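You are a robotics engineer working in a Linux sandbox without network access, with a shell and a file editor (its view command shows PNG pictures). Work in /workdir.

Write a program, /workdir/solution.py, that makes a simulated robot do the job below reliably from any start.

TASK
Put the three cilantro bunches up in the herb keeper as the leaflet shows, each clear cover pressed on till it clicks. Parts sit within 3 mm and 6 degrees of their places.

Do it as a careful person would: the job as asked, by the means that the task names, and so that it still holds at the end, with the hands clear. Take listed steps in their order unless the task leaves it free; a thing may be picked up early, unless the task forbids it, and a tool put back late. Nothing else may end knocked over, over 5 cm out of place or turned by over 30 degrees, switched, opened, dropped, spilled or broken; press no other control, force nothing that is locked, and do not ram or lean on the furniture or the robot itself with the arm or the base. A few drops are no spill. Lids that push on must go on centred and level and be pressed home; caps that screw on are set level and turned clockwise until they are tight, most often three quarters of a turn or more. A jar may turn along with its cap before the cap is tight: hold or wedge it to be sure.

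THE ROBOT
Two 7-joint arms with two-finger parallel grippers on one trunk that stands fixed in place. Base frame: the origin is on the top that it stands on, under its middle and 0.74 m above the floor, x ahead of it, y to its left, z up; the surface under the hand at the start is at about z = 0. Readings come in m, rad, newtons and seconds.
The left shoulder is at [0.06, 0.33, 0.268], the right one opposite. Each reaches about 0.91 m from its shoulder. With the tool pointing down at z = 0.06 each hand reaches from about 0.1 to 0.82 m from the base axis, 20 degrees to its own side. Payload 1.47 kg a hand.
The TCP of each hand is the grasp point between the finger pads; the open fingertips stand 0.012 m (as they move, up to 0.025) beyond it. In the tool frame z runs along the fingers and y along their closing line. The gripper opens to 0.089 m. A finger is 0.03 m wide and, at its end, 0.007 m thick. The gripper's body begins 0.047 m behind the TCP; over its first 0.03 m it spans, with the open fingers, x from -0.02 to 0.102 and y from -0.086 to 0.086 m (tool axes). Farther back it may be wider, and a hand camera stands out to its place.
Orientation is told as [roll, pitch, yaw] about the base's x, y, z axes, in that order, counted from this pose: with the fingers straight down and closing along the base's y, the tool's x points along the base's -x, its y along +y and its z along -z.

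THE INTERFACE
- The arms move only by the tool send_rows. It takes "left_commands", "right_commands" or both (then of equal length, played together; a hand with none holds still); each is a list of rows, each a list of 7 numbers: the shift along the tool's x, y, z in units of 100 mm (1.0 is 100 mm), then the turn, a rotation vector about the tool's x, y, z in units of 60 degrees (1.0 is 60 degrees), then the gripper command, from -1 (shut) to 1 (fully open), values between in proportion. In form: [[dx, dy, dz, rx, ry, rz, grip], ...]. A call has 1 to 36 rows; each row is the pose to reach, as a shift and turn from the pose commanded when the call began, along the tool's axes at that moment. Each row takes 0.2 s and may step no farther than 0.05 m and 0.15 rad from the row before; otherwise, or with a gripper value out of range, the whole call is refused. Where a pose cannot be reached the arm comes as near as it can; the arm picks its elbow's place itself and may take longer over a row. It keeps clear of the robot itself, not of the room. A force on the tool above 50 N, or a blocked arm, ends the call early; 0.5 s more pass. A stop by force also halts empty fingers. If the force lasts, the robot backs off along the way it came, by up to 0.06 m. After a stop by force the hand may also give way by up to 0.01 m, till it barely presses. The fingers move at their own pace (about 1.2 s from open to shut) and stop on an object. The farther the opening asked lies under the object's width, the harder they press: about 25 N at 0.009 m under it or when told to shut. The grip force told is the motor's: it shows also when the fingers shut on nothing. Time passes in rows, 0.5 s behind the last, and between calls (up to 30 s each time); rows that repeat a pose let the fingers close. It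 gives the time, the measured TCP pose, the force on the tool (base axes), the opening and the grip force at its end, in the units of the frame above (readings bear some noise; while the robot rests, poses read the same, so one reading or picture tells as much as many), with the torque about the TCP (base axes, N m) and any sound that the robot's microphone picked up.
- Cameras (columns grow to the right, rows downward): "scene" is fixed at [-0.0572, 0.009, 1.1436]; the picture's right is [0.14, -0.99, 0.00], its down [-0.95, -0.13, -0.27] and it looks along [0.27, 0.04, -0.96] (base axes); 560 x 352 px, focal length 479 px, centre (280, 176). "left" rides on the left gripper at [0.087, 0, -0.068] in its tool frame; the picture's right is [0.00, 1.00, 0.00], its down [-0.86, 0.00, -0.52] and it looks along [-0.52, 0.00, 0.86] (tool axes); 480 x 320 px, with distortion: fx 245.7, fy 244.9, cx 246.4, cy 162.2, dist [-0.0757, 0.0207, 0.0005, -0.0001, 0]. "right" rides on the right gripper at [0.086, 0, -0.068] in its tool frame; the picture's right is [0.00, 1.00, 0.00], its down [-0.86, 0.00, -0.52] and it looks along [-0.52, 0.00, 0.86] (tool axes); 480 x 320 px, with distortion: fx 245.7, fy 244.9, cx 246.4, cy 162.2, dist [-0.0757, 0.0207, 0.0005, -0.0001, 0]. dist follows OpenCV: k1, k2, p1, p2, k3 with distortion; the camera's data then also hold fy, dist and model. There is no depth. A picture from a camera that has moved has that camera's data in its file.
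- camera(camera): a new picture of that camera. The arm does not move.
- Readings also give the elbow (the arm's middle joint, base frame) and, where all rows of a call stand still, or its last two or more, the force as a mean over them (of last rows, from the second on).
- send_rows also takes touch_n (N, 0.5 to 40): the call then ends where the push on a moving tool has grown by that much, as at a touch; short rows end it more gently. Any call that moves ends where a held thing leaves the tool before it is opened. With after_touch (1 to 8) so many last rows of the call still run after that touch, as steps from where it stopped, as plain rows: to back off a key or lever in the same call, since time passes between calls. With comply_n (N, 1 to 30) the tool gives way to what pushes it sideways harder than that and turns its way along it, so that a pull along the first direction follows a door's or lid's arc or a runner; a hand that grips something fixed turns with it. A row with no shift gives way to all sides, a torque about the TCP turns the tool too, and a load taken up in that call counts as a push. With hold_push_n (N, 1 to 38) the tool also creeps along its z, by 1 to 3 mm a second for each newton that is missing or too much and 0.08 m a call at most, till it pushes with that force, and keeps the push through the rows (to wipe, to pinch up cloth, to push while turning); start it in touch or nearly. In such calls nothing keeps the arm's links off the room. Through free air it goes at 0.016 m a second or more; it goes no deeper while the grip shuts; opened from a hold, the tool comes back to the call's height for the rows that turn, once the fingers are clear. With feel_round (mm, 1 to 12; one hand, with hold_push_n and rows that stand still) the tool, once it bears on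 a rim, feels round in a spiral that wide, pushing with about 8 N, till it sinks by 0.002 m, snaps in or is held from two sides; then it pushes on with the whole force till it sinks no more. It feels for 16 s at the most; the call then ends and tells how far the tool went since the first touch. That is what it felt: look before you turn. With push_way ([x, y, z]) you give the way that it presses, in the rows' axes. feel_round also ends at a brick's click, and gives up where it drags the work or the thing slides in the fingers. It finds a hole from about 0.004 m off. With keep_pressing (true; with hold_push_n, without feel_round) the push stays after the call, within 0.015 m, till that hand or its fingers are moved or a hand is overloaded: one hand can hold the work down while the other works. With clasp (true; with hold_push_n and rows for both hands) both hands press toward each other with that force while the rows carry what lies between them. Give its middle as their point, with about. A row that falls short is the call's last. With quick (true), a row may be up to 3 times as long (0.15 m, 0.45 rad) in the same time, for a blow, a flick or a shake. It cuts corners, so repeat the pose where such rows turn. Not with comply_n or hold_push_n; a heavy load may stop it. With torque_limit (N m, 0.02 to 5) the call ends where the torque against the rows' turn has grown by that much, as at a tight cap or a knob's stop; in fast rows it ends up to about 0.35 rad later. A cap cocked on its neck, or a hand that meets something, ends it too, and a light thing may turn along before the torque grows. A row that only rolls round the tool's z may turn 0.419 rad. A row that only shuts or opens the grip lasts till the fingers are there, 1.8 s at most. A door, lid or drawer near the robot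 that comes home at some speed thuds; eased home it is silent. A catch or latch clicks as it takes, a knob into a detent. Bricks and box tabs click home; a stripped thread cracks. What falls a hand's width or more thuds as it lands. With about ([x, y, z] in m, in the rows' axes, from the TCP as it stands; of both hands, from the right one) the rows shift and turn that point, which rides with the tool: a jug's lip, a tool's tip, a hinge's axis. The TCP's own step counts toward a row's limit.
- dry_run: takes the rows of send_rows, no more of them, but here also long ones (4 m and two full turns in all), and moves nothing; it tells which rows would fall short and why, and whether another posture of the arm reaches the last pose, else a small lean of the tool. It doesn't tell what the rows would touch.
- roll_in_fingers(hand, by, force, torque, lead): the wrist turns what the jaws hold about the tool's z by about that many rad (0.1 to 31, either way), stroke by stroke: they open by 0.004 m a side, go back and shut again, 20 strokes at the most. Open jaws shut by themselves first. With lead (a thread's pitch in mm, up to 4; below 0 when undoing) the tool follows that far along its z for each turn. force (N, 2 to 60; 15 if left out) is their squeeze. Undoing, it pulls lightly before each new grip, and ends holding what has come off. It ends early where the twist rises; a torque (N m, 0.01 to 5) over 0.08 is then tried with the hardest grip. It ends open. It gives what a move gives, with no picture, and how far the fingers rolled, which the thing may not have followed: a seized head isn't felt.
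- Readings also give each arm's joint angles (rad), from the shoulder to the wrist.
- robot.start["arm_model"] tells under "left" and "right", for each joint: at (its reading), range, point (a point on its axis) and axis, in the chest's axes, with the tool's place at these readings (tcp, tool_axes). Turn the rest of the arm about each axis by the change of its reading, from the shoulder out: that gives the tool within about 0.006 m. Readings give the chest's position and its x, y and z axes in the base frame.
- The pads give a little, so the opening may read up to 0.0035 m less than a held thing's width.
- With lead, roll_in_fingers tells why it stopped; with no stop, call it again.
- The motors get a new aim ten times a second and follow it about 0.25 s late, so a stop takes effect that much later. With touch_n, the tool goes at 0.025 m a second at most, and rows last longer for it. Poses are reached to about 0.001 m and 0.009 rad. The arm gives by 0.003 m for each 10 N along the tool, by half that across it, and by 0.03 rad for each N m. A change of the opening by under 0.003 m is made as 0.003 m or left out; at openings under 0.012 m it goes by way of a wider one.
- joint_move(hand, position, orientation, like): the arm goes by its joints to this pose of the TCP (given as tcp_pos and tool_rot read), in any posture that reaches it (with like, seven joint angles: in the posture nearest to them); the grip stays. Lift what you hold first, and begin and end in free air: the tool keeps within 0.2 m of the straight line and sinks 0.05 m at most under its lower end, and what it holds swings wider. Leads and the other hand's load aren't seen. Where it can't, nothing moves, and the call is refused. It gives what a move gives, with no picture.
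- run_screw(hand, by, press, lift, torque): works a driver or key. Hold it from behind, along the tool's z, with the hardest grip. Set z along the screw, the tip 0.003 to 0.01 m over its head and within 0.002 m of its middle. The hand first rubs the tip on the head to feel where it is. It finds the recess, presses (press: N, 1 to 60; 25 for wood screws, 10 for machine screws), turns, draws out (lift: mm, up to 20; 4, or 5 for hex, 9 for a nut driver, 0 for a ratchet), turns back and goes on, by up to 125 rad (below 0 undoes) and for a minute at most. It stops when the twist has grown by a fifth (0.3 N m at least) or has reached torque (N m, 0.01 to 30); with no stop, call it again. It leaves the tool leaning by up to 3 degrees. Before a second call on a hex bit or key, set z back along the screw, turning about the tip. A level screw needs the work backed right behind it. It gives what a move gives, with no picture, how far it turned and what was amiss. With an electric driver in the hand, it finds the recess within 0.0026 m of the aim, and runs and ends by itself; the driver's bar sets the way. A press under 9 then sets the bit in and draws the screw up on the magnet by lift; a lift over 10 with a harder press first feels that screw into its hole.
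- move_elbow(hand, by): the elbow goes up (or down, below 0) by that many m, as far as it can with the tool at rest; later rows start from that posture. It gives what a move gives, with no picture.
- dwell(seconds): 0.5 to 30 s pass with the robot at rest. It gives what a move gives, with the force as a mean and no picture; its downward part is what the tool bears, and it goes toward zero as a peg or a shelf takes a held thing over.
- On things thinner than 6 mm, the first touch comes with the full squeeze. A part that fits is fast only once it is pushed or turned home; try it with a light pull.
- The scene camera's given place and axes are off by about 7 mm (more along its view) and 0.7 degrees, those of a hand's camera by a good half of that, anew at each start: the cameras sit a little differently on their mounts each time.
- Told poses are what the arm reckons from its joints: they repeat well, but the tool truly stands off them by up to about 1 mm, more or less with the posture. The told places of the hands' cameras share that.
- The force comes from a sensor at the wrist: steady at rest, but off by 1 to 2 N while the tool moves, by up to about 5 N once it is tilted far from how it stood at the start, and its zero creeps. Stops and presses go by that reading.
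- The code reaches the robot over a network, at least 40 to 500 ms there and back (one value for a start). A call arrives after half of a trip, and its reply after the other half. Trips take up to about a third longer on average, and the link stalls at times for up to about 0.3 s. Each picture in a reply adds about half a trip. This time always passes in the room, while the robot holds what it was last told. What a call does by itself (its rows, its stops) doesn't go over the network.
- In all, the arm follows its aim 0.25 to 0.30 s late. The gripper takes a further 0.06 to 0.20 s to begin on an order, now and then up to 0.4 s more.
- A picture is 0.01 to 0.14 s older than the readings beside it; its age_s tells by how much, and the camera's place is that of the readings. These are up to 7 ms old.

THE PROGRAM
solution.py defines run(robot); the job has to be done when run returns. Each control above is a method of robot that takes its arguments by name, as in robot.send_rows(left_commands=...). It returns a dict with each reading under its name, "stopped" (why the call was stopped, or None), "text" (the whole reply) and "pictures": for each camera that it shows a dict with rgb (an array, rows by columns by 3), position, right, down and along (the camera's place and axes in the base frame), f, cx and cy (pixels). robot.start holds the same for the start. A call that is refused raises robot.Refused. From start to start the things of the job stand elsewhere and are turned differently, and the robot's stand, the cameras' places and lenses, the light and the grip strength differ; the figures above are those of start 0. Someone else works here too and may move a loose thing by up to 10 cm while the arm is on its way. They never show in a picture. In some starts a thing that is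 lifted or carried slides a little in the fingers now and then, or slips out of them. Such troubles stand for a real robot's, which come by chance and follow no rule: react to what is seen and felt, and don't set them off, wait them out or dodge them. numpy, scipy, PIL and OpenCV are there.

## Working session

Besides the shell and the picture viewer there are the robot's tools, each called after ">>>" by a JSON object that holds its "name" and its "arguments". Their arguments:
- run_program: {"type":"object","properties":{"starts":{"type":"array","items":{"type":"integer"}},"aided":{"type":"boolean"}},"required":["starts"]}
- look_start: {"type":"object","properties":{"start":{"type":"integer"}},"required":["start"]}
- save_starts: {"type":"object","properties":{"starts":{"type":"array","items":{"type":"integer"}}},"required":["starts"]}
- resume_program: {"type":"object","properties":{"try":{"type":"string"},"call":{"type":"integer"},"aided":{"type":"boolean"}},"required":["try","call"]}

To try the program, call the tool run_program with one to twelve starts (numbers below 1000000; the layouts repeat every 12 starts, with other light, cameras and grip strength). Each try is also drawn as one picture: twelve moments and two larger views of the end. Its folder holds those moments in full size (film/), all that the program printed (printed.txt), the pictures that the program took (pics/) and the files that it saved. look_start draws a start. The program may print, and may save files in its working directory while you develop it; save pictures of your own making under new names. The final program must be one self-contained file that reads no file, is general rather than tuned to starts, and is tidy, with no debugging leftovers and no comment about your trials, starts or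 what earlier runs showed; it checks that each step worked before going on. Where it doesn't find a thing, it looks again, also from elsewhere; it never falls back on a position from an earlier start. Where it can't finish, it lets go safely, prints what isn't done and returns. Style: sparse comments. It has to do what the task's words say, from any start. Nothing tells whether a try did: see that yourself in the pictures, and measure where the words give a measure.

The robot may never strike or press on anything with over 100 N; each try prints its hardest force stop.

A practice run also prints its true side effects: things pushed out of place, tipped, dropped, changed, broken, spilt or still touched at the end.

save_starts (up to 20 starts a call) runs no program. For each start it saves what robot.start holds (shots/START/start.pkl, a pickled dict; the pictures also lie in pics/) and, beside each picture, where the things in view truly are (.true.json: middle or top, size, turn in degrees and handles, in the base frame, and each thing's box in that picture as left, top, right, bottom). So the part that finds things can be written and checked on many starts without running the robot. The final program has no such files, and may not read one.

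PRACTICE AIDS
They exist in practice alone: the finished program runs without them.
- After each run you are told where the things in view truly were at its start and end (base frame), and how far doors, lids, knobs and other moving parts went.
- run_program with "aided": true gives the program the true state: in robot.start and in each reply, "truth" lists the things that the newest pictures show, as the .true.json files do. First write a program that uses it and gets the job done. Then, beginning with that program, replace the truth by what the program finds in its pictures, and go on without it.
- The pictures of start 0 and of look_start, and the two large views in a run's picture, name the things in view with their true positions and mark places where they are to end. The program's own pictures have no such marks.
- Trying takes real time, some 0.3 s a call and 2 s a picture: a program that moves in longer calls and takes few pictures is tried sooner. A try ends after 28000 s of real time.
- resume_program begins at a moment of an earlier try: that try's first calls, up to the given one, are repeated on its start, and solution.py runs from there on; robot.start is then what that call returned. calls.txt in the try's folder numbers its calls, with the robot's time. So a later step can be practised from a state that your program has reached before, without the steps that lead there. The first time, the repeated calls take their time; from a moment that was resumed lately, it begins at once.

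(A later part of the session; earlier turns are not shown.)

```bash
cd /workdir; cat src/f_shapes.py; cat t3.py
```

```text
# ---------------------------------------------------------------- the parts

class Shape:
    """A solid of revolution. Its section runs from the bottom up the outside and down the inside, in mm."""

    GRAIN = 0.00025

    def __init__(self, section, middle):
        self.section = (np.array(section, float) - [0, middle]) / 1000
        self.radius, self.low, self.high = self.section[:, 0].max(), self.section[:, 1].min(), self.section[:, 1].max()
        self.ahead = np.roll(self.section, -1, 0)
        self.face = unit((self.ahead - self.section) @ [[0, -1], [1, 0]])
        self.corner = unit(self.face + np.roll(self.face, 1, 0))
        cells = np.round((self.section - [0, self.low]) / self.GRAIN).astype(np.int32) + [0, 4]
        self.solid = cv2.fillPoly(np.zeros(cells.max(0)[::-1] + 4, np.float32), [cells], 1)

    def contains(self, points):
        cells = np.stack([np.hypot(points[..., 0], points[..., 1]), points[..., 2] - self.low], -1) / self.GRAIN
        return sample(self.solid, cells + [0, 4]) > 0.5

    def edges(self, eye, outline_only, step=0.004):
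        """Points and tangents of the edges seen from an eye; on the outline they run so that the solid is inside."""
        curves, bearing, distance = [], np.arctan2(eye[1], eye[0]), np.hypot(eye[0], eye[1])
        for (r, h), (r2, h2), face, corner in zip(self.section, self.ahead, self.face, self.corner):
            if r > 0:
                points, tangents = circle(r, h, int(2 * np.pi * r / step) + 4)
                curves.append((points, tangents, np.cross(tangents, Z) * corner[0] + corner[1] * Z))
            graze = (r - face[1] * (eye[2] - h) / face[0]) / distance if face[0] > 0.3 else 2
            for side in (1, -1) if abs(graze) < 1 else ():
                out = heading(bearing + side * np.arccos(graze))
                points, tangents = line(out * r + h * Z, out * r2 + h2 * Z, int(abs(h2 - h) / step * 1.5))
                curves.append((points, tangents, out * face[0] + face[1] * Z + 0 * points))
        points, tangents, outward = joined(curves)
        ray = unit(eye - points)
        reach = np.arange(0.0005, min(self.high - self.low + 2 * self.radius, 0.08), 0.001)[:, None, None] * ray
        keep = ~self.contains(points + 0.0006 * outward + reach).any(0)
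        if outline_only:
            keep &= ~self.contains(points + 0.0006 * outward - reach).any(0)
        flip = np.sign((np.cross(ray, tangents) * outward).sum(-1, keepdims=True))
        return points[keep], (tangents * flip)[keep]


class Kind:
    """A kind of part. Sizes are given in mm from its lower end and kept in m from its centre.

    Its shape shows in the map named by colour, and finely in the one named by edge. Rods (from, to, radius) enclose
    it. Holds are (height, width) of the places to grip, the best first; the fingers are asked to close by pinch more
    than the width. Seat is the z of its lower end when put up."""

    def __init__(self, name, colour, edge, centre, section, rods, holds, seat, pinch=9, lean=0.0, inset=0.0025,
                 least_met=0.52):
        self.name, self.colour, self.edge, self.inset, self.least_met = name, colour, edge, inset, least_met
        self.shape, self.pinch, self.lean = Shape(section, centre), pinch / 1000, lean
        self.rods = (np.array(rods, float) - [centre, centre, 0]) / 1000
        self.holds = (np.array(holds, float) - [centre, 0]) / 1000
        self.low, self.high = self.rods[:, 0].min(), self.rods[:, 1].max()
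        self.seat = (seat + centre) / 1000


CUP = Kind("cup", "pale", "rgb", 29,
           section=[(0, 0), (23, 0), (24, 1), (24, 41), (28, 43), (28, 48), (24, 48), (24, 58), (21.6, 58), (20.6, 4),
                    (0, 4)],
           rods=[(0, 58, 24), (42, 48, 28)], holds=[(45.5, 56), (20, 48), (10, 48)], seat=14)
HOLDER = Kind("stem holder", "emerald", "rgb", 18,
              section=[(7.2, 0), (19.7, 0), (20.3, 26), (23.4, 26), (23.4, 36), (16.3, 36), (7.2, 26)],
              rods=[(0, 26, 20.3), (26, 36, 23.4)], holds=[(31, 47), (10, 40)], seat=46)
BUNCH = Kind("bunch", "green", "greenness", 62, section=[(0, 0), (5.8, 0), (5.8, 58.5), (0, 58.5)],
             rods=[(0, 67, 6), (67, 81, 9), (81, 144, 21)], holds=[(52, 11.7), (45, 11.7)], seat=18,
             pinch=2.9, lean=1.2, least_met=0.42)  # the stems bruise in a firmer grip
COVER = Kind("cover", "ring", "greenness", 3.5, section=[(27, 0), (28, 0), (28, 7), (27, 7)],
             rods=[(0, 106, 28), (106, 112, 24)], holds=[(72, 55), (88, 55), (56, 55), (40, 55)], seat=62,
             inset=0.001, least_met=0.42)
STANDING_COVER = Kind("cover", "shade", "shade", 3.5, rods=[(0, 112, 28)], holds=[(72, 55)], seat=62, inset=0.001,
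                      section=[(0, 0), (28, 0), (27.2, 104), (25, 109), (20, 112), (0, 112)], least_met=0.4)
KINDS = (CUP, HOLDER, BUNCH, COVER)
RIM_OPENING = {CUP: 0.04, HOLDER: 0.034, COVER: 0.0}  # that sets the fingertips on a part's top
GLASS = Shape([(0, 7), (27.5, 7), (27.5, 103), (20, 112), (0, 112)], 3.5)
LEAVES = Shape([(0, 83), (12, 83), (18, 92), (18, 135), (12, 142), (0, 142)], 62)


class Part:
    """A part with its pose, how well that fitted the pictures, and those pictures."""

    def __init__(self, kind, centre, axis, met=1.0, views=()):
        self.kind, self.centre, self.axis, self.met, self.views = kind, centre, unit(axis), met, list(views)

    @property
    def look(self):
        """The kind that it is known by in pictures: of a cover that stands on the table the ring hardly shows."""
        return STANDING_COVER if self.kind is COVER and self.axis[2] > 0.9 and self.centre[2] < 0.025 else self.kind

    def middle(self):
        return self.at((self.kind.low + self.kind.high) / 2)

    def at(self, height):
        return self.centre + height * self.axis

    def matches(self, other, distance, angle):
        return norm(self.centre - other.centre) < distance and angle_between(self.axis, other.axis) < angle

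    def can_roll(self):
        return self.kind is not BUNCH and abs(self.axis[2]) < 0.5

    def rods(self):
        return [Rod(self.at(a), self.at(b), radius) for a, b, radius in self.kind.rods]

    def skin(self):
        """Points on the enclosing rods."""
        local = [circle(r, h, 8 if r > 0.01 else 3)[0] for a, b, r in self.kind.rods
                 for h in np.linspace(a, b, int((b - a) / 0.03) + 2)]
        return self.centre + np.vstack(local) @ frame_about(self.axis).T


class PartFit:
    """Edges of a part. Parameters: shifts along, and turns about the first two of, the given axes."""

    def __init__(self, shape, views, centre, axes):
        self.shape, self.views, self.centre, self.axes = shape, views, centre, axes

    def pose(self, x):
        return self.centre + self.axes @ x[:3], self.axes @ turn([x[3], x[4], 0])

    def edges(self, x, channel):
        centre, R = self.pose(x)
        return [(view, *self.shape.edges((view.eye - centre) @ R, channel != "rgb")) for view in self.views]

    def place(self, x, view, local):
        centre, R = self.pose(x)
        return local @ R.T + centre


def band_side(bunch, view):
    """The side of a bunch's rubber band that faces a view."""
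    return bunch.centre + 0.005 * frame_about(bunch.axis, view.eye - bunch.centre)[:, 0]


def band_place(bunch, views):
    """The bunch's centre as the views show it by its band."""
    normal, pull = np.eye(3) / 0.01 ** 2, np.zeros(3)
    for view in views:
        near_side = band_side(bunch, view)
        uv, size = view.project(near_side), 0.004 * view.focal[0] / norm(near_side - view.eye)
        spot, around = uv, grid(*[np.arange(-5, 5.1, 0.25)] * 2)
        for reach in (5, 2):
            pixels = spot + size * around[norm(around) < reach]
            weights = sample(view.band, pixels)
            spot = (weights @ pixels + 1e-6 * spot) / (weights.sum() + 1e-6)
        if weights.mean() > 0.08 and sample(view.open, pixels).mean() > 0.95:
            J = (view.project(near_side + 1e-4 * np.eye(3)) - uv).T / 1e-4
            normal, pull = normal + J.T @ J / 0.6 ** 2, pull + J.T @ (spot - uv) / 0.6 ** 2
    return bunch.centre + np.linalg.solve(normal, pull)


def fit_part(guess, views, reaches=(5, 4, 3), axes=None, spread=(.01, .01, .01, .3, .3), look=None):
    look = look or guess.look
    if look is BUNCH:  # the stems' edges tell little of depth and tilt
        guess = Part(BUNCH, band_place(guess, views), guess.axis * [1, 1, abs(guess.axis[2]) > 0.35])
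        spread = (.0005, .0005, .0005, .05, .3)
    model = PartFit(look.shape, views, guess.centre, frame_about(guess.axis) if axes is None else axes)
    stages = [(look.colour, reach) for reach in reaches] + [(look.edge, reach) for reach in (2, 1.5, 1.5)]
    x, met = fit_edges(model, np.zeros(5), np.array(spread), stages)
    centre, R = model.pose(x)
    return Part(guess.kind, centre, R[:, 2], met, views)


def directions(tilts, step):
    return np.vstack([heading(np.linspace(0, 2 * np.pi, max(1, round(360 * np.sin(t) / step)), endpoint=False))
                      * np.sin(t) + np.cos(t) * Z for t in np.radians(tilts)])


def contrast(shape, centre, axis, views, maps, shifts, inset, outset, cap=1.0):
    """By how much a map is higher just inside a shape's outline than outside, for each shift of the shape."""
    R, total, count = frame_about(axis), 0, 0
    for view, colour in zip(views, maps):
        points, tangents = shape.edges((view.eye - centre) @ R, True, 0.007)
        uv, normal = view.normals(points @ R.T + centre, tangents @ R.T)
        normal *= view.focal[0] / norm(view.eye - centre)
        uv = uv + (view.project(centre + shifts) - view.project(centre))[:, None]
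        shown = sample(view.open, uv)
        step = sample(colour, uv - inset * normal) - sample(colour, uv + outset * normal)
        total += (np.clip(step / cap, -1, 1) * shown).sum(1)
        count += 0.8 * shown.sum(1) + 0.2 * len(points)
    return total / np.maximum(count, 1)


def outline_guesses(kind, views, spot, axes, shifts):
    """For each axis the place near a spot that suits the kind's colour best; the best guess first."""
    look = Part(kind, spot, axes[0]).look
    maps = [cv2.GaussianBlur(getattr(view, look.colour), (0, 0), 1) for view in views]
    guesses = []
    for axis in axes:
        score = contrast(look.shape, spot, axis, views, maps, shifts, look.inset, 0.0035)
        guesses.append(Part(kind, spot + shifts[score.argmax()], axis, score.max()))
    return sorted(guesses, key=lambda part: -part.met)


def rest_patterns(kind):
    """Ways in which a part may rest, as (height of its centre, axes to try, pattern for probe)."""
    if kind is STANDING_COVER:
        rims = ((0.028, 0, 0.5), (0.026, 0.104, 0.5), (0.018, 0, -0.5), (0.036, 0.104, -0.5))
        return [(z, [Z], [("dark_line", circle(r, z + h, 24)[0], weight) for r, h, weight in rims]) for z in (0.004, 0.012)]
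    if kind is COVER:
        return [(z, [a], [("ring", circle(0.028, 0, 24)[0] @ frame_about(a).T + z * Z, 1)])
                for z in (0.028, 0.036) for a in directions([90], 15)[:12]]
    if kind is BUNCH:
        stems = np.linspace(-0.05, -0.01, 8)[:, None]
        return [(z, [a], [("green", stems * a + z * Z, 0.5), ("band", np.array([z * Z]), 0.5)]
                 + [("green", stems * a + side * np.cross(a, Z) + z * Z, -0.25) for side in (0.016, -0.016)])
                for z in (0.016, 0.028) for a in directions([90], 10)]
    core, around = circle(0.012, 0, 8)[0], circle(0.05, 0, 16)[0]
    return [(z, directions([0, 22, 88, 180], 20), [(kind.colour, core + z * Z, 1), (kind.colour, around + z * Z, -0.7)])
            for z in (0.024, 0.036)]


def glass_side(cover, views):
    """The cover with its axis toward where the glass tints the wood, and how clear that was."""
    maps = [cv2.blur(view.blueness, (3, 3)) for view in views]
    tint = [contrast(GLASS, cover.centre, way * cover.axis, views, maps, np.zeros((1, 3)), 0.007, 0.004, 0.1)[0]
            for way in (1, -1)]
    way = np.sign(cover.axis[2]) if abs(cover.axis[2]) > 0.7 else np.sign(tint[0] - tint[1])
    return Part(COVER, cover.centre, way * cover.axis, cover.met, views), max(tint)


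def best_views(views, point, count=5):
    return sorted((view for view in views if view.sees(point)), key=lambda view: norm(view.eye - point))[:count]


def colour_match(part, views):
    """How well the pictures' colours bear a fitted part out."""
    look = part.look
    maps = [getattr(view, look.colour) for view in views]
    match = contrast(look.shape, part.centre, part.axis, views, maps, np.zeros((1, 3)), look.inset, 0.0035)[0]
    if look is BUNCH:
        match = min(match, np.mean([sample(view.band, view.project(band_side(part, view))) for view in views]))
    return match


def confirm(part, views, **options):
    """The part fitted afresh to these views, or None if they don't show it about there."""
    part = fit_part(part, views, **options)
    match = colour_match(part, views)
    log("confirm", part.kind.name, part.centre, part.axis, len(views), "met", part.met, match)
    return part if part.met > 0.85 * part.kind.least_met and (match > 0.15 or part.met > 0.58) else None


def held_bunch(guess, p, R, view):
    """The bunch in the hand at p, R, traced by its stems in a view from the side."""
    angle, slide, aside = grid(np.radians(np.arange(-40, 41, 2)), np.arange(-7, 8) * 0.002, np.arange(-3, 4) * 0.002).T
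    pinched = (p - guess.centre) @ guess.axis
    axes = turn(angle[:, None] * R[:, 1]) @ guess.axis
    across = np.cross(axes, R[:, 1])
    centres = guess.at(pinched) + (slide - pinched)[:, None] * axes + aside[:, None] * across
    heights = np.arange(BUNCH.low + 0.001, 0.03, 0.002)
    stems = centres[:, None] + heights[:, None] * axes[:, None]
    colour, evidence, shown = cv2.blur(view.green, (3, 3)), -0.3, heights + slide[:, None] < 0.018
    for offset, weight in ((-0.009, -0.5), (-0.003, 0.5), (0.003, 0.5), (0.009, -0.5)):
        uv = view.project(stems + offset * across[:, None])
        evidence, shown = evidence + weight * sample(colour, uv), shown * sample(view.open, uv)
    score = (evidence * shown).sum(1) - 0.5 * ((angle / 0.4) ** 2 + (slide / 0.012) ** 2 + (aside / 0.005) ** 2)
    weights = np.exp((score - score.max()) / 0.15)
    log("stems", score.max(), np.degrees(angle[score.argmax()]), slide[score.argmax()], aside[score.argmax()])
    return Part(BUNCH, weights @ centres / weights.sum(), weights @ axes) if score.max() > 2.5 else None


def held_part(guess, views):
    """The part in the hand that took the first view. It may have slid or turned between the flat pads."""
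    p, R = views[0].p, views[0].R
    if guess.kind is BUNCH:
        return held_bunch(guess, p, R, views[1]) if len(views) > 1 else None
    ticks = np.arange(-5, 6) * 0.003
    shifts = grid(ticks, [0.0], ticks) @ R.T
    slid = max((outline_guesses(guess.kind, views, p + S @ (guess.centre - p), [S @ guess.axis], shifts)[0]
                for S in turn(np.outer(np.radians(np.arange(-40, 41, 5)), R[:, 1]))), key=lambda part: part.met)
    loose = 1.0 if len(views) > 1 else 0.2
    fits = [fit_part(part, views, axes=frame_about(part.axis, R[:, 1]), spread=(.0007, .005, .005, .15 * loose, .012))
            for part in (guess, slid)]
    part = fits[int(fits[1].met > fits[0].met + 0.06)]
    if part.kind in (CUP, HOLDER) and len(views) > 1:  # a narrow flange can also cock between them
        cocked = fit_part(part, views, spread=(.005, .005, .005, .1, .1))
        log("cocked", cocked.met, np.degrees(angle_between(cocked.axis, part.axis)))
        part = cocked if cocked.met > part.met + 0.06 else part
    log("held fits", fits[0].met, fits[1].met, (fits[1].centre - fits[0].centre) * 1000, colour_match(part, views))
    if part.met < 0.7 * part.kind.least_met:
        return None
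    if part.kind is COVER and part.matches(guess, 0.004, 0.08):  # its thin ring tells less than the grip does
        return fit_part(guess, views, axes=frame_about(guess.axis, R[:, 1]), spread=(.0003, .001, .001, .004, .002))
    return part


def leaning_bunch(upright, views):
    """A bunch that stands in its holder, where it may lean a little; its met tells how clearly the leaves show."""
    maps = [cv2.blur(view.leafy, (3, 3)) for view in views]
    axes, pivot = directions([0, 3.5, 7], 2.5), upright.at(-0.027)
    scores = np.array([contrast(LEAVES, pivot + 0.027 * axis, axis, views, maps, np.zeros((1, 3)), 0.004, 0.004)[0]
                       for axis in axes])
    axis = unit(np.exp((scores - scores.max()) / 0.015) @ axes)
    log("lean", axis, scores.max(), scores.min())
    return Part(BUNCH, pivot + 0.027 * axis, axis, scores.max())


def identify(kind, views, spot, axes):
    """The part that lies at a spot, if there is one."""
    ticks = np.arange(-3, 4) * 0.003
    guesses = outline_guesses(kind, views, spot, axes, grid(ticks, ticks, ticks[1:-1]))
    if guesses[0].met < 0.1:
        return None
    unlike = []
    for guess in guesses:
        if len(unlike) < 4 and all(guess.axis @ other.axis < 0.85 for other in unlike):
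            unlike.append(guess)
    part = max((fit_part(guess, views) for guess in unlike), key=lambda part: part.met + 0.04 * part.axis[2])
    match, tint = colour_match(part, views), 1.0
    if kind is COVER:
        part, tint = glass_side(part, views)
    log("identify", kind.name, part.centre, part.axis, len(views), guesses[0].met, "met", part.met, match, tint)
    fair = part.met > kind.least_met or (part.met > 0.75 * kind.least_met and part.met + match > 1)
    return part if fair and match > 0.2 and tint > 0.12 else None


def is_free(part, parts):
    """Whether a part takes up other room than these do."""
    return not any(clearance(other.rods(), part.middle()[None], 0.0) < -0.004
                   or other.kind is part.kind and norm(other.centre - part.centre) < 0.012 for other in parts)


def find_parts(kind, views, low, high, fixtures, known, wanted):
    """Loose parts of a kind between two corners of the table, other than the known ones."""
    parts = []
    for look in (STANDING_COVER, COVER) if kind is COVER else (kind,):
        if len(parts) == wanted:
            break
        rests = rest_patterns(look)
        places, scores = probe(views, low, high, 0.004, [pattern for _, _, pattern in rests])
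        spots, score = places + np.array([z for z, _, _ in rests])[scores.argmax(0), None] * Z, scores.max(0)
        solids = fixtures + [rod for part in known + parts for rod in part.rods()]
        score[clearance(solids, spots[:, None], 0.0) < 0.004] = 0
        for _ in range(wanted + 10):
            i = score.argmax()
            if len(parts) == wanted or score[i] < 0.12:
                break
            seen = best_views(views, spots[i])
            part = identify(kind, seen, spots[i], rests[scores[:, i].argmax()][1]) if len(seen) > 1 else None
            if (part and 0 < part.centre[2] < 0.08 and clearance(solids, part.skin(), 0.0) > -0.012
                    and is_free(part, known + parts)):
                parts.append(part)
                solids = solids + part.rods()
                score[clearance(part.rods(), spots[:, None], 0.0) < (0.002 if kind is COVER else 0.015)] = 0
            score[norm(spots - spots[i]) < 0.022] = 0
    return parts


exec(open('held.py').read().replace("l.startswith('held fits')","l.startswith('stems')"))
VERB[0]=False
def hb(guess,p,R,view,chan,span):
    angle, slide, aside = grid(np.radians(np.arange(-span, span+1, 2)), np.arange(-7, 8) * 0.002, np.arange(-3, 4) * 0.002).T
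    pinched = (p - guess.centre) @ guess.axis
    axes = turn(angle[:, None] * R[:, 1]) @ guess.axis
    across = np.cross(axes, R[:, 1])
    centres = guess.at(pinched) + (slide - pinched)[:, None] * axes + aside[:, None] * across
    heights = np.arange(BUNCH.low + 0.001, 0.03, 0.002)
    stems = centres[:, None] + heights[:, None] * axes[:, None]
    colour, evidence, shown = cv2.blur((view.green-view.emerald if chan=='ge' else view.leafy), (3, 3)), -0.3, heights + slide[:, None] < 0.018
    for offset, weight in ((-0.009, -0.5), (-0.003, 0.5), (0.003, 0.5), (0.009, -0.5)):
        uv = view.project(stems + offset * across[:, None])
        evidence, shown = evidence + weight * sample(colour, uv), shown * sample(view.open, uv)
    score = (evidence * shown).sum(1) - 0.5 * (np.minimum((angle / 0.4) ** 2,3) + (slide / 0.012) ** 2 + (aside / 0.005) ** 2)
    uv=view.project(centres[:, None] + np.linspace(.035,.065,6)[:, None] * axes[:, None])
    score+=((sample(colour,uv)-.5)*sample(view.open,uv)).sum(1)
    weights = np.exp((score - score.max()) / 0.15)
    return Part(BUNCH, weights @ centres / weights.sum(), weights @ axes),score.max()
rows=[]
for run,pics,g,views,t in cases([d[5:] for d in sorted(sum([glob.glob('runs/%s_start*'%r) for r in sys.argv[1:]],[]))],['bunch']):
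    if len(views)<2: continue
    r=[]
    for chan,span in (('leafy',90),('ge',90)):
        s,sc=hb(g,views[0].p,views[0].R,views[1],chan,span);e=(s.middle()-t['centre'])*1000
        r+=[sc,norm(e[:2]),e[2],np.degrees(angle_between(s.axis,Z))-t['tilt']]
    rows.append(r)
    if r[4]<7 or max(abs(np.array(r[5:])))>3.5 or max(abs(np.array(r[1:4])))>4: print(run,pics,t['tilt'],np.round(r,1))
rows=np.array(rows);print(len(rows),np.median(np.abs(rows),0).round(2),np.percentile(np.abs(rows),90,0).round(2))
```

```bash
cd /workdir; cat x2.py; cat ed.py; cat fin.py; cat dev_tail.py
```

```text
def run(robot):
    import pickle
    job=Job(robot);JOB[0]=job;sc=job.scene;sc.edges=(0.42,-0.45);rows=[]
    for a in job.arms: a.move(np.r_[a.p[:2],max(a.p[2],.38)])
    for a in job.arms: job.park(a)
    rng=np.random.default_rng(int(abs(job.left.p[0])*1e6)%1000+int(robot.start['left_tcp_pos'][1]*1e4))
    js=Arm.joint_step
    def spy(s,q):
        q0=s.q.copy();t0=robot.dwell(seconds=0.5)['time_s']
        try: js(s,q);rows.append((s.side,q0,q,s.q.copy(),s.reply['time_s']-t0,s.reply['text'][-300:]))
        except robot.Refused as e: rows.append((s.side,q0,q,None,0,str(e)));raise
        except Trouble as e: rows.append((s.side,q0,q,s.q.copy(),-1,str(e)));raise
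        finally: pickle.dump(rows,open('rows.pkl','wb'))
    Arm.joint_step=spy
    a=job.right
    while len(rows)<220:
        p=np.array([rng.uniform(.15,.55),rng.uniform(-.3,.05),rng.uniform(.36,.5)]);tilt=rng.uniform(0,1.4)
        R=rot_z(rng.uniform(0,7))@rot_y(tilt)@rot_z(rng.uniform(0,7))@DOWN
        Q=all_postures(a.side,p,R,30)
        if not len(Q): continue
        sp=Space(a.side,job.obstacles(a)+[table(.25)],a.balls(True))
        Q=Q[sp.gap(Q)>.03]
        if not len(Q): continue
        q=Q[rng.integers(len(Q))] if rng.random()<.5 else Q[norm(Q-a.q).argmin()]
        way=sp.route(a.q,q,.03)
        if way:
            try:
                for s in way:
                    if not a.joint_line(s) or np.abs(a.q-s).max()>.3: break
            except Trouble as e: print(e)
    print('ok')
def rep(f,a,b,n=1):
    s=open('src/'+f).read();assert s.count(a)==n,(f,s.count(a),a[:60]);open('src/'+f,'w').write(s.replace(a,b))
def between(f,a,b,new):
    s=open('src/'+f).read();i=s.index(a);j=s.index(b,i) if b else len(s);open('src/'+f,'w').write(s[:i]+new+s[j:])
import ast,glob,sys
s=''.join(open(f).read() for f in sorted(glob.glob('src/*.py')))
L=s.split('\n');drop=set()
for n in ast.walk(ast.parse(s)):
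    if isinstance(n,ast.Expr) and isinstance(n.value,ast.Call) and getattr(n.value.func,'id','') in('log','report','report_part'):
        drop|=set(range(n.lineno-1,n.end_lineno))
out='\n'.join(l for i,l in enumerate(L) if i not in drop).rstrip()+'\n'
t=ast.parse(out);open(sys.argv[1],'w').write(out)
names={n.id for n in ast.walk(t) if isinstance(n,ast.Name) and isinstance(n.ctx,ast.Load)}|{n.attr for n in ast.walk(t) if isinstance(n,ast.Attribute) and isinstance(n.ctx,ast.Load)}|{n.value for n in ast.walk(t) if isinstance(n,ast.Constant) and isinstance(n.value,str)}
for n in ast.walk(t):
    if isinstance(n,(ast.FunctionDef,ast.ClassDef)) and n.name not in names and not n.name.startswith('__'): print('unused def',n.name)
    if isinstance(n,ast.Attribute) and isinstance(n.ctx,ast.Store) and n.attr not in names: print('unused attr',n.attr)
    if isinstance(n,(ast.Import,ast.ImportFrom)):
        for a in n.names:
            if (a.asname or a.name) not in names: print('unused import',a.name)
    if isinstance(n,ast.FunctionDef):
        ld={m.id for m in ast.walk(n) if isinstance(m,ast.Name) and isinstance(m.ctx,ast.Load)}
        st={m.id for m in ast.walk(n) if isinstance(m,ast.Name) and isinstance(m.ctx,ast.Store)}|{a.arg for a in n.args.args}
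        if st-ld-{'_','self'}: print('unused in',n.name,st-ld-{'_','self'})
for n in t.body:
    if isinstance(n,ast.Assign):
        for m in ast.walk(n):
            if isinstance(m,ast.Name) and isinstance(m.ctx,ast.Store) and m.id not in names: print('unused const',m.id)
print(len(out.split('\n')),'lines; longest',max(map(len,out.split('\n'))))


# dev
import pickle,traceback,time
LOGF=open('log.txt','w');SAVED=[];TRUTH=[None];T0=time.process_time()
NAMES={'cup':'keeper cup','stem holder':'stem holder','bunch':'cilantro bunch','cover':'clear cover'}
NT=[0];MAXTROUBLE=6;MAXTIME=2300
class Abort(Exception): pass
def log(*a):
    def f(x):
        if isinstance(x,np.ndarray): return np.round(x,4 if np.abs(x).max(initial=0)<1.0001 else 1).tolist()
        if isinstance(x,(float,np.floating)): return round(float(x),4)
        if isinstance(x,str) and 'tcp_pos' in x: return '|'.join(l for l in x.split('\n') if not l.startswith(('left_','right_','chest','time_s')) and 'joints allow' not in l)
        return x
    print(*map(f,a),file=LOGF,flush=True)
    if a[0]=='TROUBLE':
        NT[0]+=1
        if NT[0]>MAXTROUBLE: raise Abort('troubles')
def report_part(tag,p):
    T=TRUTH[0]
    if not T: return
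    m=p.at((p.kind.low+p.kind.high)/2);T=[t for t in T if t['name']==NAMES[p.kind.name]]
    if T:
        t=min(T,key=lambda t:norm(m-t['centre']));log('   TRUE',tag,p.kind.name,t['centre'],'tilt',t['tilt'],'est-true',np.round((m-t['centre'])*1000,1).tolist(),round(np.degrees(angle_between(p.axis,Z)),1))
def report(scene):
    log('loose',' '.join('%s(%d,%d,%d|%d|%.2f)'%(p.kind.name[:2],*np.round(p.centre*1000),round(np.degrees(angle_between(p.axis,Z))),p.met) for p in scene.loose),'cpu',round(time.process_time()-T0))
SNAPS=[]
def snap():
    j=JOB[0];c=j.scene
    SNAPS.append(dict(q={a.side:a.q for a in j.arms},keeper=c.keeper.pose,eye=c.scene_eye,edges=c.edges,easel=c.easel.pose,boards=[(b.centre,b.R,b.half) for b in c.boards+c.rails],
        loose=[(p.kind.name,p.centre,p.axis) for p in c.loose],slots=[[k.name for k in s] for s in c.slots]));log('  snap',len(SNAPS)-1)
_choose=Job.choose
def _c(s,kind): snap();return _choose(s,kind)
Job.choose=_c
class Spy:
    def __init__(s,r): s.r=r;s.n=0;s.hard='';s.old={}
    def __getattr__(s,k):
        f=getattr(s.r,k)
        if k in('start','Refused'): return f
        def g(**a):
            r=f(**a);s.n+=1;CALLS[0]+=1
            if r.get('time_s',0)>MAXTIME: raise Abort('time')
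            if r.get('truth'):
                TRUTH[0]=r['truth']['things'] if isinstance(r['truth'],dict) else r['truth']
                for t in TRUTH[0]:
                    c=np.array(t['centre']);old=s.old.get(t['name'],[])
                    if old and min(norm(c-o) for o in old)>.0015 and c[2]<.045 and k!='camera': log('  MOVED call',s.n,k,t['name'],c,t['tilt'])
                for t in TRUTH[0]: s.old.setdefault(t['name'],[]).append(np.array(t['centre'])) if not any(norm(np.array(t['centre'])-o)<.0015 for o in s.old.get(t['name'],[])) else 0
            if k=='camera':
                A=[x for x in JOB[0].arms if x.side==a['camera']]
                SAVED.append(dict(call=s.n,cam=a['camera'],pic=r['pictures'][a['camera']],truth=TRUTH[0],opening=A[0].opening if A else None,q={x.side:x.q for x in JOB[0].arms},openings={x.side:x.opening for x in JOB[0].arms}));log('  pic',len(SAVED)-1,'call',s.n)
            for l in r.get('text','').split('\n'):
                if l.startswith('heard') or (l.startswith('hardest') and l!=s.hard): log('  NOTE call',s.n,l)
                if l.startswith('hardest'): s.hard=l
            if r.get('stopped') and 'as was asked' not in r['stopped']: log('  STOP call',s.n,k,r['stopped'],r['left_joint angles'],r['right_joint angles'])
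            return r
        return g
JOB=[None];_init=Job.__init__;_run=run
def _i(s,robot): _init(s,robot);JOB[0]=s
Job.__init__=_i
import threading,os,faulthandler
def _dog():
    t=time.time();last=(0,t)
    while time.time()-t<3000 and time.time()-last[1]<420:
        time.sleep(5)
        if CALLS[0]!=last[0]: last=(CALLS[0],time.time())
    log('WATCHDOG');faulthandler.dump_traceback(LOGF);os._exit(3)
CALLS=[0];threading.Thread(target=_dog,daemon=True).start()
JS=[];_js=Arm.joint_step
def _j(s,q):
    q0=s.q.copy();t0=s.reply['time_s'];c0=time.process_time()
    try: _js(s,q)
    finally: JS.append((s.side,q0,q,s.q.copy(),s.reply['time_s'],c0,time.process_time()))
    if np.abs(s.q-q).max()>.25: log('  STRAY',q0,q,s.q)
Arm.joint_step=_j
def run(robot):
    try: _run(Spy(robot))
    except Exception: log(traceback.format_exc());print('EXC',traceback.format_exc().splitlines()[-1])
    finally:
        import resource;j=JOB[0];log('end cpu',time.process_time()-T0,'MB',resource.getrusage(0).ru_maxrss//1024,'t',max(a.reply['time_s'] for a in j.arms))
        pickle.dump(dict(js=JS,shots=SAVED,snaps=SNAPS,lens={a.side:dict(a.lens.__dict__) for a in j.arms},start=robot.start['pictures'],keeper=j.scene.keeper and j.scene.keeper.pose),open('shots.pkl','wb'))
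```

```bash
cd /workdir; grep -l "swirl\|spiral" *.py; for f in $(grep -l "share\|turns" e*.py x*.py t*.py); do echo "== $f"; cat $f | head -60; done; cat src/h_scene.py
```

```text
== e6.py
exec(open('ed.py').read())
rep('b_kin.py','''        arm += [self_gap(links, hand, self.balls[:, 3]) - 0.028, origins[..., 3, 2] - LOWEST_ELBOW]
''','''        arm += [self_gap(links, hand, self.balls[:, 3]) - 0.028, origins[..., 3, 2] - LOWEST_ELBOW,
                origins[..., 7, 0] - 0.03, 0.7 - origins[..., 7, 2]]  # the tool stays in front, and not overhead
''')
rep('b_kin.py','''    def passable(self, a, b, margin):''','''    def passable(self, a, b, margin=0.022):''')
between('b_kin.py','    def route(self','    @staticmethod','''    def route(self, start, goal, spreads):
        """Postures to pass on a free way from start to goal, or None. Detours are drawn with these spreads."""
        if self.passable(start, goal):
            return [goal]
        rng = np.random.default_rng(0)
        trees = [[(start, None)], [(goal, None)]]
        for spread in spreads:
            trial = start + rng.uniform(-0.1, 1.1, (200, 1)) * (goal - start) + rng.normal(0, spread, (200, 7))
            trial = trial[within_limits(trial, 0.2)]
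            trial = trial[self.gap(trial) > 0.035]
            for q in trial[np.argsort(norm(trial - start) + norm(trial - goal))][:45]:
                joined = []
                for tree in trees:
                    near = np.argsort([norm(node[0] - q) for node in tree])[:2]
                    parent = next((tree[i] for i in near if self.passable(tree[i][0], q)), None)
                    if parent is not None:
                        tree.append((q, parent))
                        joined.append(tree[-1])
                if len(joined) == 2:
                    return self.shorten(self.branch(joined[0])[::-1] + self.branch(joined[1])[1:])
        return None

''')
rep('b_kin.py','def shorten(self, way, margin):','def shorten(self, way):')
rep('b_kin.py','self.passable(way[i], way[j], margin))','self.passable(way[i], way[j]))')
rep('b_kin.py','''def self_gap(''','''def awkwardness(q):
    """How far postures are from the usual ones: elbow up, shoulder and wrist not turned over."""
    return (np.maximum(np.abs(q[..., [0, 2, 4]]) - 1.5, 0) ** 2).sum(-1)


def self_gap(''')
between('c_arm.py','    def joint_line(','''        way = tool_pose''','''    def joint_line(self, q, depth=0):
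        """Goes straight in joint space, in pieces that are short enough for joint_move; False if it ends elsewhere."""
''')
rep('c_arm.py','''                self.joint_step(q)
                return True
''','''                self.joint_step(q)
                return np.abs(self.q - q).max() < 0.3
''')
rep('c_arm.py','if depth >= 4 or (stray < 0.15 and way[:, 2].min() > way[[0, -1], 2].min() - 0.035):',
 'short = np.abs(q - self.q).max() < 1.6 and stray < 0.12 and way[:, 2].min() > way[[0, -1], 2].min() - 0.03\n        if short or depth >= 4:')
between('i_job.py','    def travel(self','    def point_camera','''    def find_way(self, arm, postures, far):
        """A free way above the loose parts to one of the postures: straight, with a small detour or, if far, any."""
        obstacles, balls = self.obstacles(arm) + [self.scene.wall(0.03)], arm.balls(fine=True)
        for spreads in [(), (0.25, 0.4, 0.6), (0.4, 0.9, 1.3)][:2 + far]:
            for q in postures[:4]:
                floor = min(CLUTTER_TOP, lowest(arm.p, arm.R, balls), lowest(*tool_pose(arm.side, q), balls)) - 0.024
                space = Space(arm.side, obstacles + [table(floor)], balls)
                way = space.route(arm.q, q, spreads)
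                if way:
                    return space, way
        return None, []

    def travel(self, arm, postures, far=True):
# ---------------------------------------------------------------- what is where

UNSEEN_EDGES, UNSEEN_ROOM = (0.42, -0.48), Box((1.25, 0, 0), np.eye(3), (1, 2, 0.29))  # kept clear of at first


def table(top=0.0):
    return Box((0, 0, top - 0.5), np.eye(3), (2, 2, 0.5))


class Scene:
    """All that is known of the table. Each slot lists the kinds of the parts that are put up in it."""

    def __init__(self, scene_eye):
        self.scene_eye, self.keeper, self.lost_at = scene_eye, None, None
        self.edges, self.easel = UNSEEN_EDGES, UNSEEN_ROOM
        self.loose, self.boards, self.rails = [], [], []
        self.slots, self.clicked = [[], [], []], set()

    def measure_room(self, views, margin):
        self.easel = Easel(views, margin)
        self.edges = table_edge(views, 1), table_edge(views, -1)
        log("room", self.easel.pose, self.easel.met, np.array(self.edges))

    def measure_boards(self, views):
        y = self.keeper.pose[1]
        herbs = find_board(views, HERB_BOARD, (y - 0.42, y - 0.15))
        self.boards = [find_board(views, CUP_BOARD, (y + 0.15, y + 0.42)), herbs]
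        self.rails = [Box(herbs.centre - 0.107 * herbs.R[:, 0], herbs.R, (0.007, 0.112, 0.022))]

    def wall(self, margin=0.0):
        return Box((0, self.edges[1] + margin - 0.5, 0), np.eye(3), (2, 0.5, 2))

    def fixtures(self):
        left, level = self.edges[0], np.eye(3)
        return [self.wall(), Box((0, left + 0.502, COUNTER_TOP - 0.018), level, (2, 0.5, 0.02)),
                Box((0, left + 0.58, 0), level, (2, 0.5, COUNTER_TOP + 0.11)),
                Rod((0, 0, 0), (0, 0, 0.25), 0.08), Rod((0, 0, 0.1), (-0.13, 0, 1.1), 0.05),
                Balls(self.scene_eye[None], 0.09), self.easel] + self.rails + ([self.keeper.box()] if self.keeper else [])

    def goal(self, kind, slot, keeper=None):
        return Part(kind, (keeper or self.keeper).socket(slot) + kind.seat * Z, Z)

    def put_up(self):
        return [self.goal(kind, slot) for slot, kinds in enumerate(self.slots) for kind in kinds]

    def part_solids(self, without=None):
        return [rod for part in self.loose + self.put_up() if part is not without for rod in part.rods()]

    def solids(self, without=None):
        return [table()] + self.boards + self.fixtures() + self.part_solids(without)

    def loose_parts(self, kind):
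        return [part for part in self.loose if part.kind is kind]

    def open_slots(self, kind):
        return [slot for slot in range(3) if len(self.slots[slot]) == KINDS.index(kind)]

    def top(self, slot):
        return max([BASE_TOP] + [kind.seat + kind.high for kind in self.slots[slot]])

    def missing(self, *kinds):
        return 3 * len(kinds) - sum(part.kind in kinds for part in self.loose + self.put_up())

    def remove(self, taken):
        """Notes that a part is taken; round things near it may roll then, and have to be seen anew."""
        self.loose.remove(taken)
        for part in self.loose:
            if part.can_roll() and norm(part.centre - taken.centre) < 0.35:
                part.views = []

    def roll_to_edge(self, part):
        """How far a part that lies on the herb board would have to roll to drop off its far edge."""
        board, middle = self.boards[1], part.middle()
        forward = abs(part.axis @ board.R[:, 1])
        if not part.can_roll() or forward < 0.5 or board.distance(middle * [1, 1, 0]) > 0.02:
            return np.inf
        return (board.half[0] - (middle - board.centre) @ board.R[:, 0]) / forward

    def update(self, views):
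        """Checks the loose parts that these views show well, and looks in them for the missing ones."""
        if len(views) < 2:
            return
        for part in list(self.loose):
            seen = [view for view in best_views(views, part.centre)
                    if norm(view.eye - part.centre) < 0.42 and view.sees(part.skin()).mean() > 0.6]
            if len(seen) > 1:
                self.loose.remove(part)
                again = confirm(part, seen)
                if again and again.met > part.look.least_met and is_free(again, self.loose):
                    self.loose.append(again)
                else:
                    self.lost_at = part.centre
        for kind in KINDS:
            if self.missing(kind) > 0:
                self.loose += find_parts(kind, views, (0.0, self.edges[1]), (0.88, self.edges[0] + 0.01),
                                         [table(-0.006), self.easel, self.keeper.box()], self.loose + self.put_up(),
                                         self.missing(kind))
        report(self)

    def is_seated(self, kind, slot, views):
        goal = self.goal(kind, slot)
        if kind is BUNCH:
            return leaning_bunch(goal, views).met > 0.22
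        if kind is COVER:
            seen = fit_part(goal, views, (3,), spread=(.002, .002, .002, .02, .02), look=STANDING_COVER)
            log("seated", kind.name, seen.met, seen.centre - goal.centre, seen.axis)
            return seen.met > 0.42 and seen.matches(goal, 0.004, 0.07)
        seen = fit_part(goal, views, (3,), spread=(.003, .003, .003, .06, .06))
        report_part("put", seen)
        log("seated", kind.name, seen.met, colour_match(seen, views), seen.centre - goal.centre, seen.axis)
        return seen.matches(goal, 0.005, 0.12) and (seen.met > 0.38 if kind is CUP else colour_match(seen, views) > 0.25)

    def resting_places(self, part, near):
        """Poses for laying or standing a part where the table or a board is most open."""
        solids = self.fixtures() + self.part_solids(part)
        spots = grid(np.arange(0.2, 0.6, 0.02), np.arange(self.edges[1] + 0.14, self.edges[0] - 0.14, 0.02), [0.0])
        room = np.minimum(clearance(solids, spots[:, None] + 0.02 * Z, 0.0), 0.12)
        for board in self.boards:
            outside = Box(board.centre, board.R, board.half + Z).distance(spots)
            spots[outside < 0, 2] = board.half[2]
            room = np.minimum(room, np.abs(outside) + 0.03)
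        score = room - 0.12 * norm(spots - near)
        kind = part.kind
        for _ in range(4):
            spot = spots[score.argmax()]
            score[norm(spots - spot) < 0.08] = -1
            places = [Part(kind, spot + kind.rods[:, 2].max() * Z - (kind.low + kind.high) / 2 * way, way, 0.0)
                      for way in directions([90], 90)]
            places = ([] if kind is BUNCH else [Part(kind, spot - kind.low * Z, Z, 0.0)]) + places
            yield from (place for place in places if clearance(solids, place.skin(), 0.0) > 0.015)
```

```bash
cd /workdir; ls runs | tail -12; tail -30 solution.py; ls -t *.py | head; ls /tmp/*.py
```

```text
034_start246
034_start247
035_start248
035_start249
035_start250
035_start251
035_start252
035_start253
035_start254
035_start255
036_start250
037_start250
            for l in r.get('text','').split('\n'):
                if l.startswith('heard') or (l.startswith('hardest') and l!=s.hard): log('  NOTE call',s.n,l)
                if l.startswith('hardest'): s.hard=l
            if r.get('stopped') and 'as was asked' not in r['stopped']: log('  STOP call',s.n,k,r['stopped'],r['left_joint angles'],r['right_joint angles'])
            return r
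        return g
JOB=[None];_init=Job.__init__;_run=run
def _i(s,robot): _init(s,robot);JOB[0]=s
Job.__init__=_i
import threading,os,faulthandler
def _dog():
    t=time.time();last=(0,t)
    while time.time()-t<3000 and time.time()-last[1]<420:
        time.sleep(5)
        if CALLS[0]!=last[0]: last=(CALLS[0],time.time())
    log('WATCHDOG');faulthandler.dump_traceback(LOGF);os._exit(3)
CALLS=[0];threading.Thread(target=_dog,daemon=True).start()
JS=[];_js=Arm.joint_step
def _j(s,q):
    q0=s.q.copy();t0=s.reply['time_s'];c0=time.process_time()
    try: _js(s,q)
    finally: JS.append((s.side,q0,q,s.q.copy(),s.reply['time_s'],c0,time.process_time()))
    if np.abs(s.q-q).max()>.25: log('  STRAY',q0,q,s.q)
Arm.joint_step=_j
def run(robot):
    try: _run(Spy(robot))
    except Exception: log(traceback.format_exc());print('EXC',traceback.format_exc().splitlines()[-1])
    finally:
        import resource;j=JOB[0];log('end cpu',time.process_time()-T0,'MB',resource.getrusage(0).ru_maxrss//1024,'t',max(a.reply['time_s'] for a in j.arms))
        pickle.dump(dict(js=JS,shots=SAVED,snaps=SNAPS,lens={a.side:dict(a.lens.__dict__) for a in j.arms},start=robot.start['pictures'],keeper=j.scene.keeper and j.scene.keeper.pose),open('shots.pkl','wb'))
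t3.py
solution.py
p.py
final.py
fin.py
t1.py
t2.py
t.py
t12.py
fin_truth.pyls: cannot access '/tmp/*.py': No such file or directory
```

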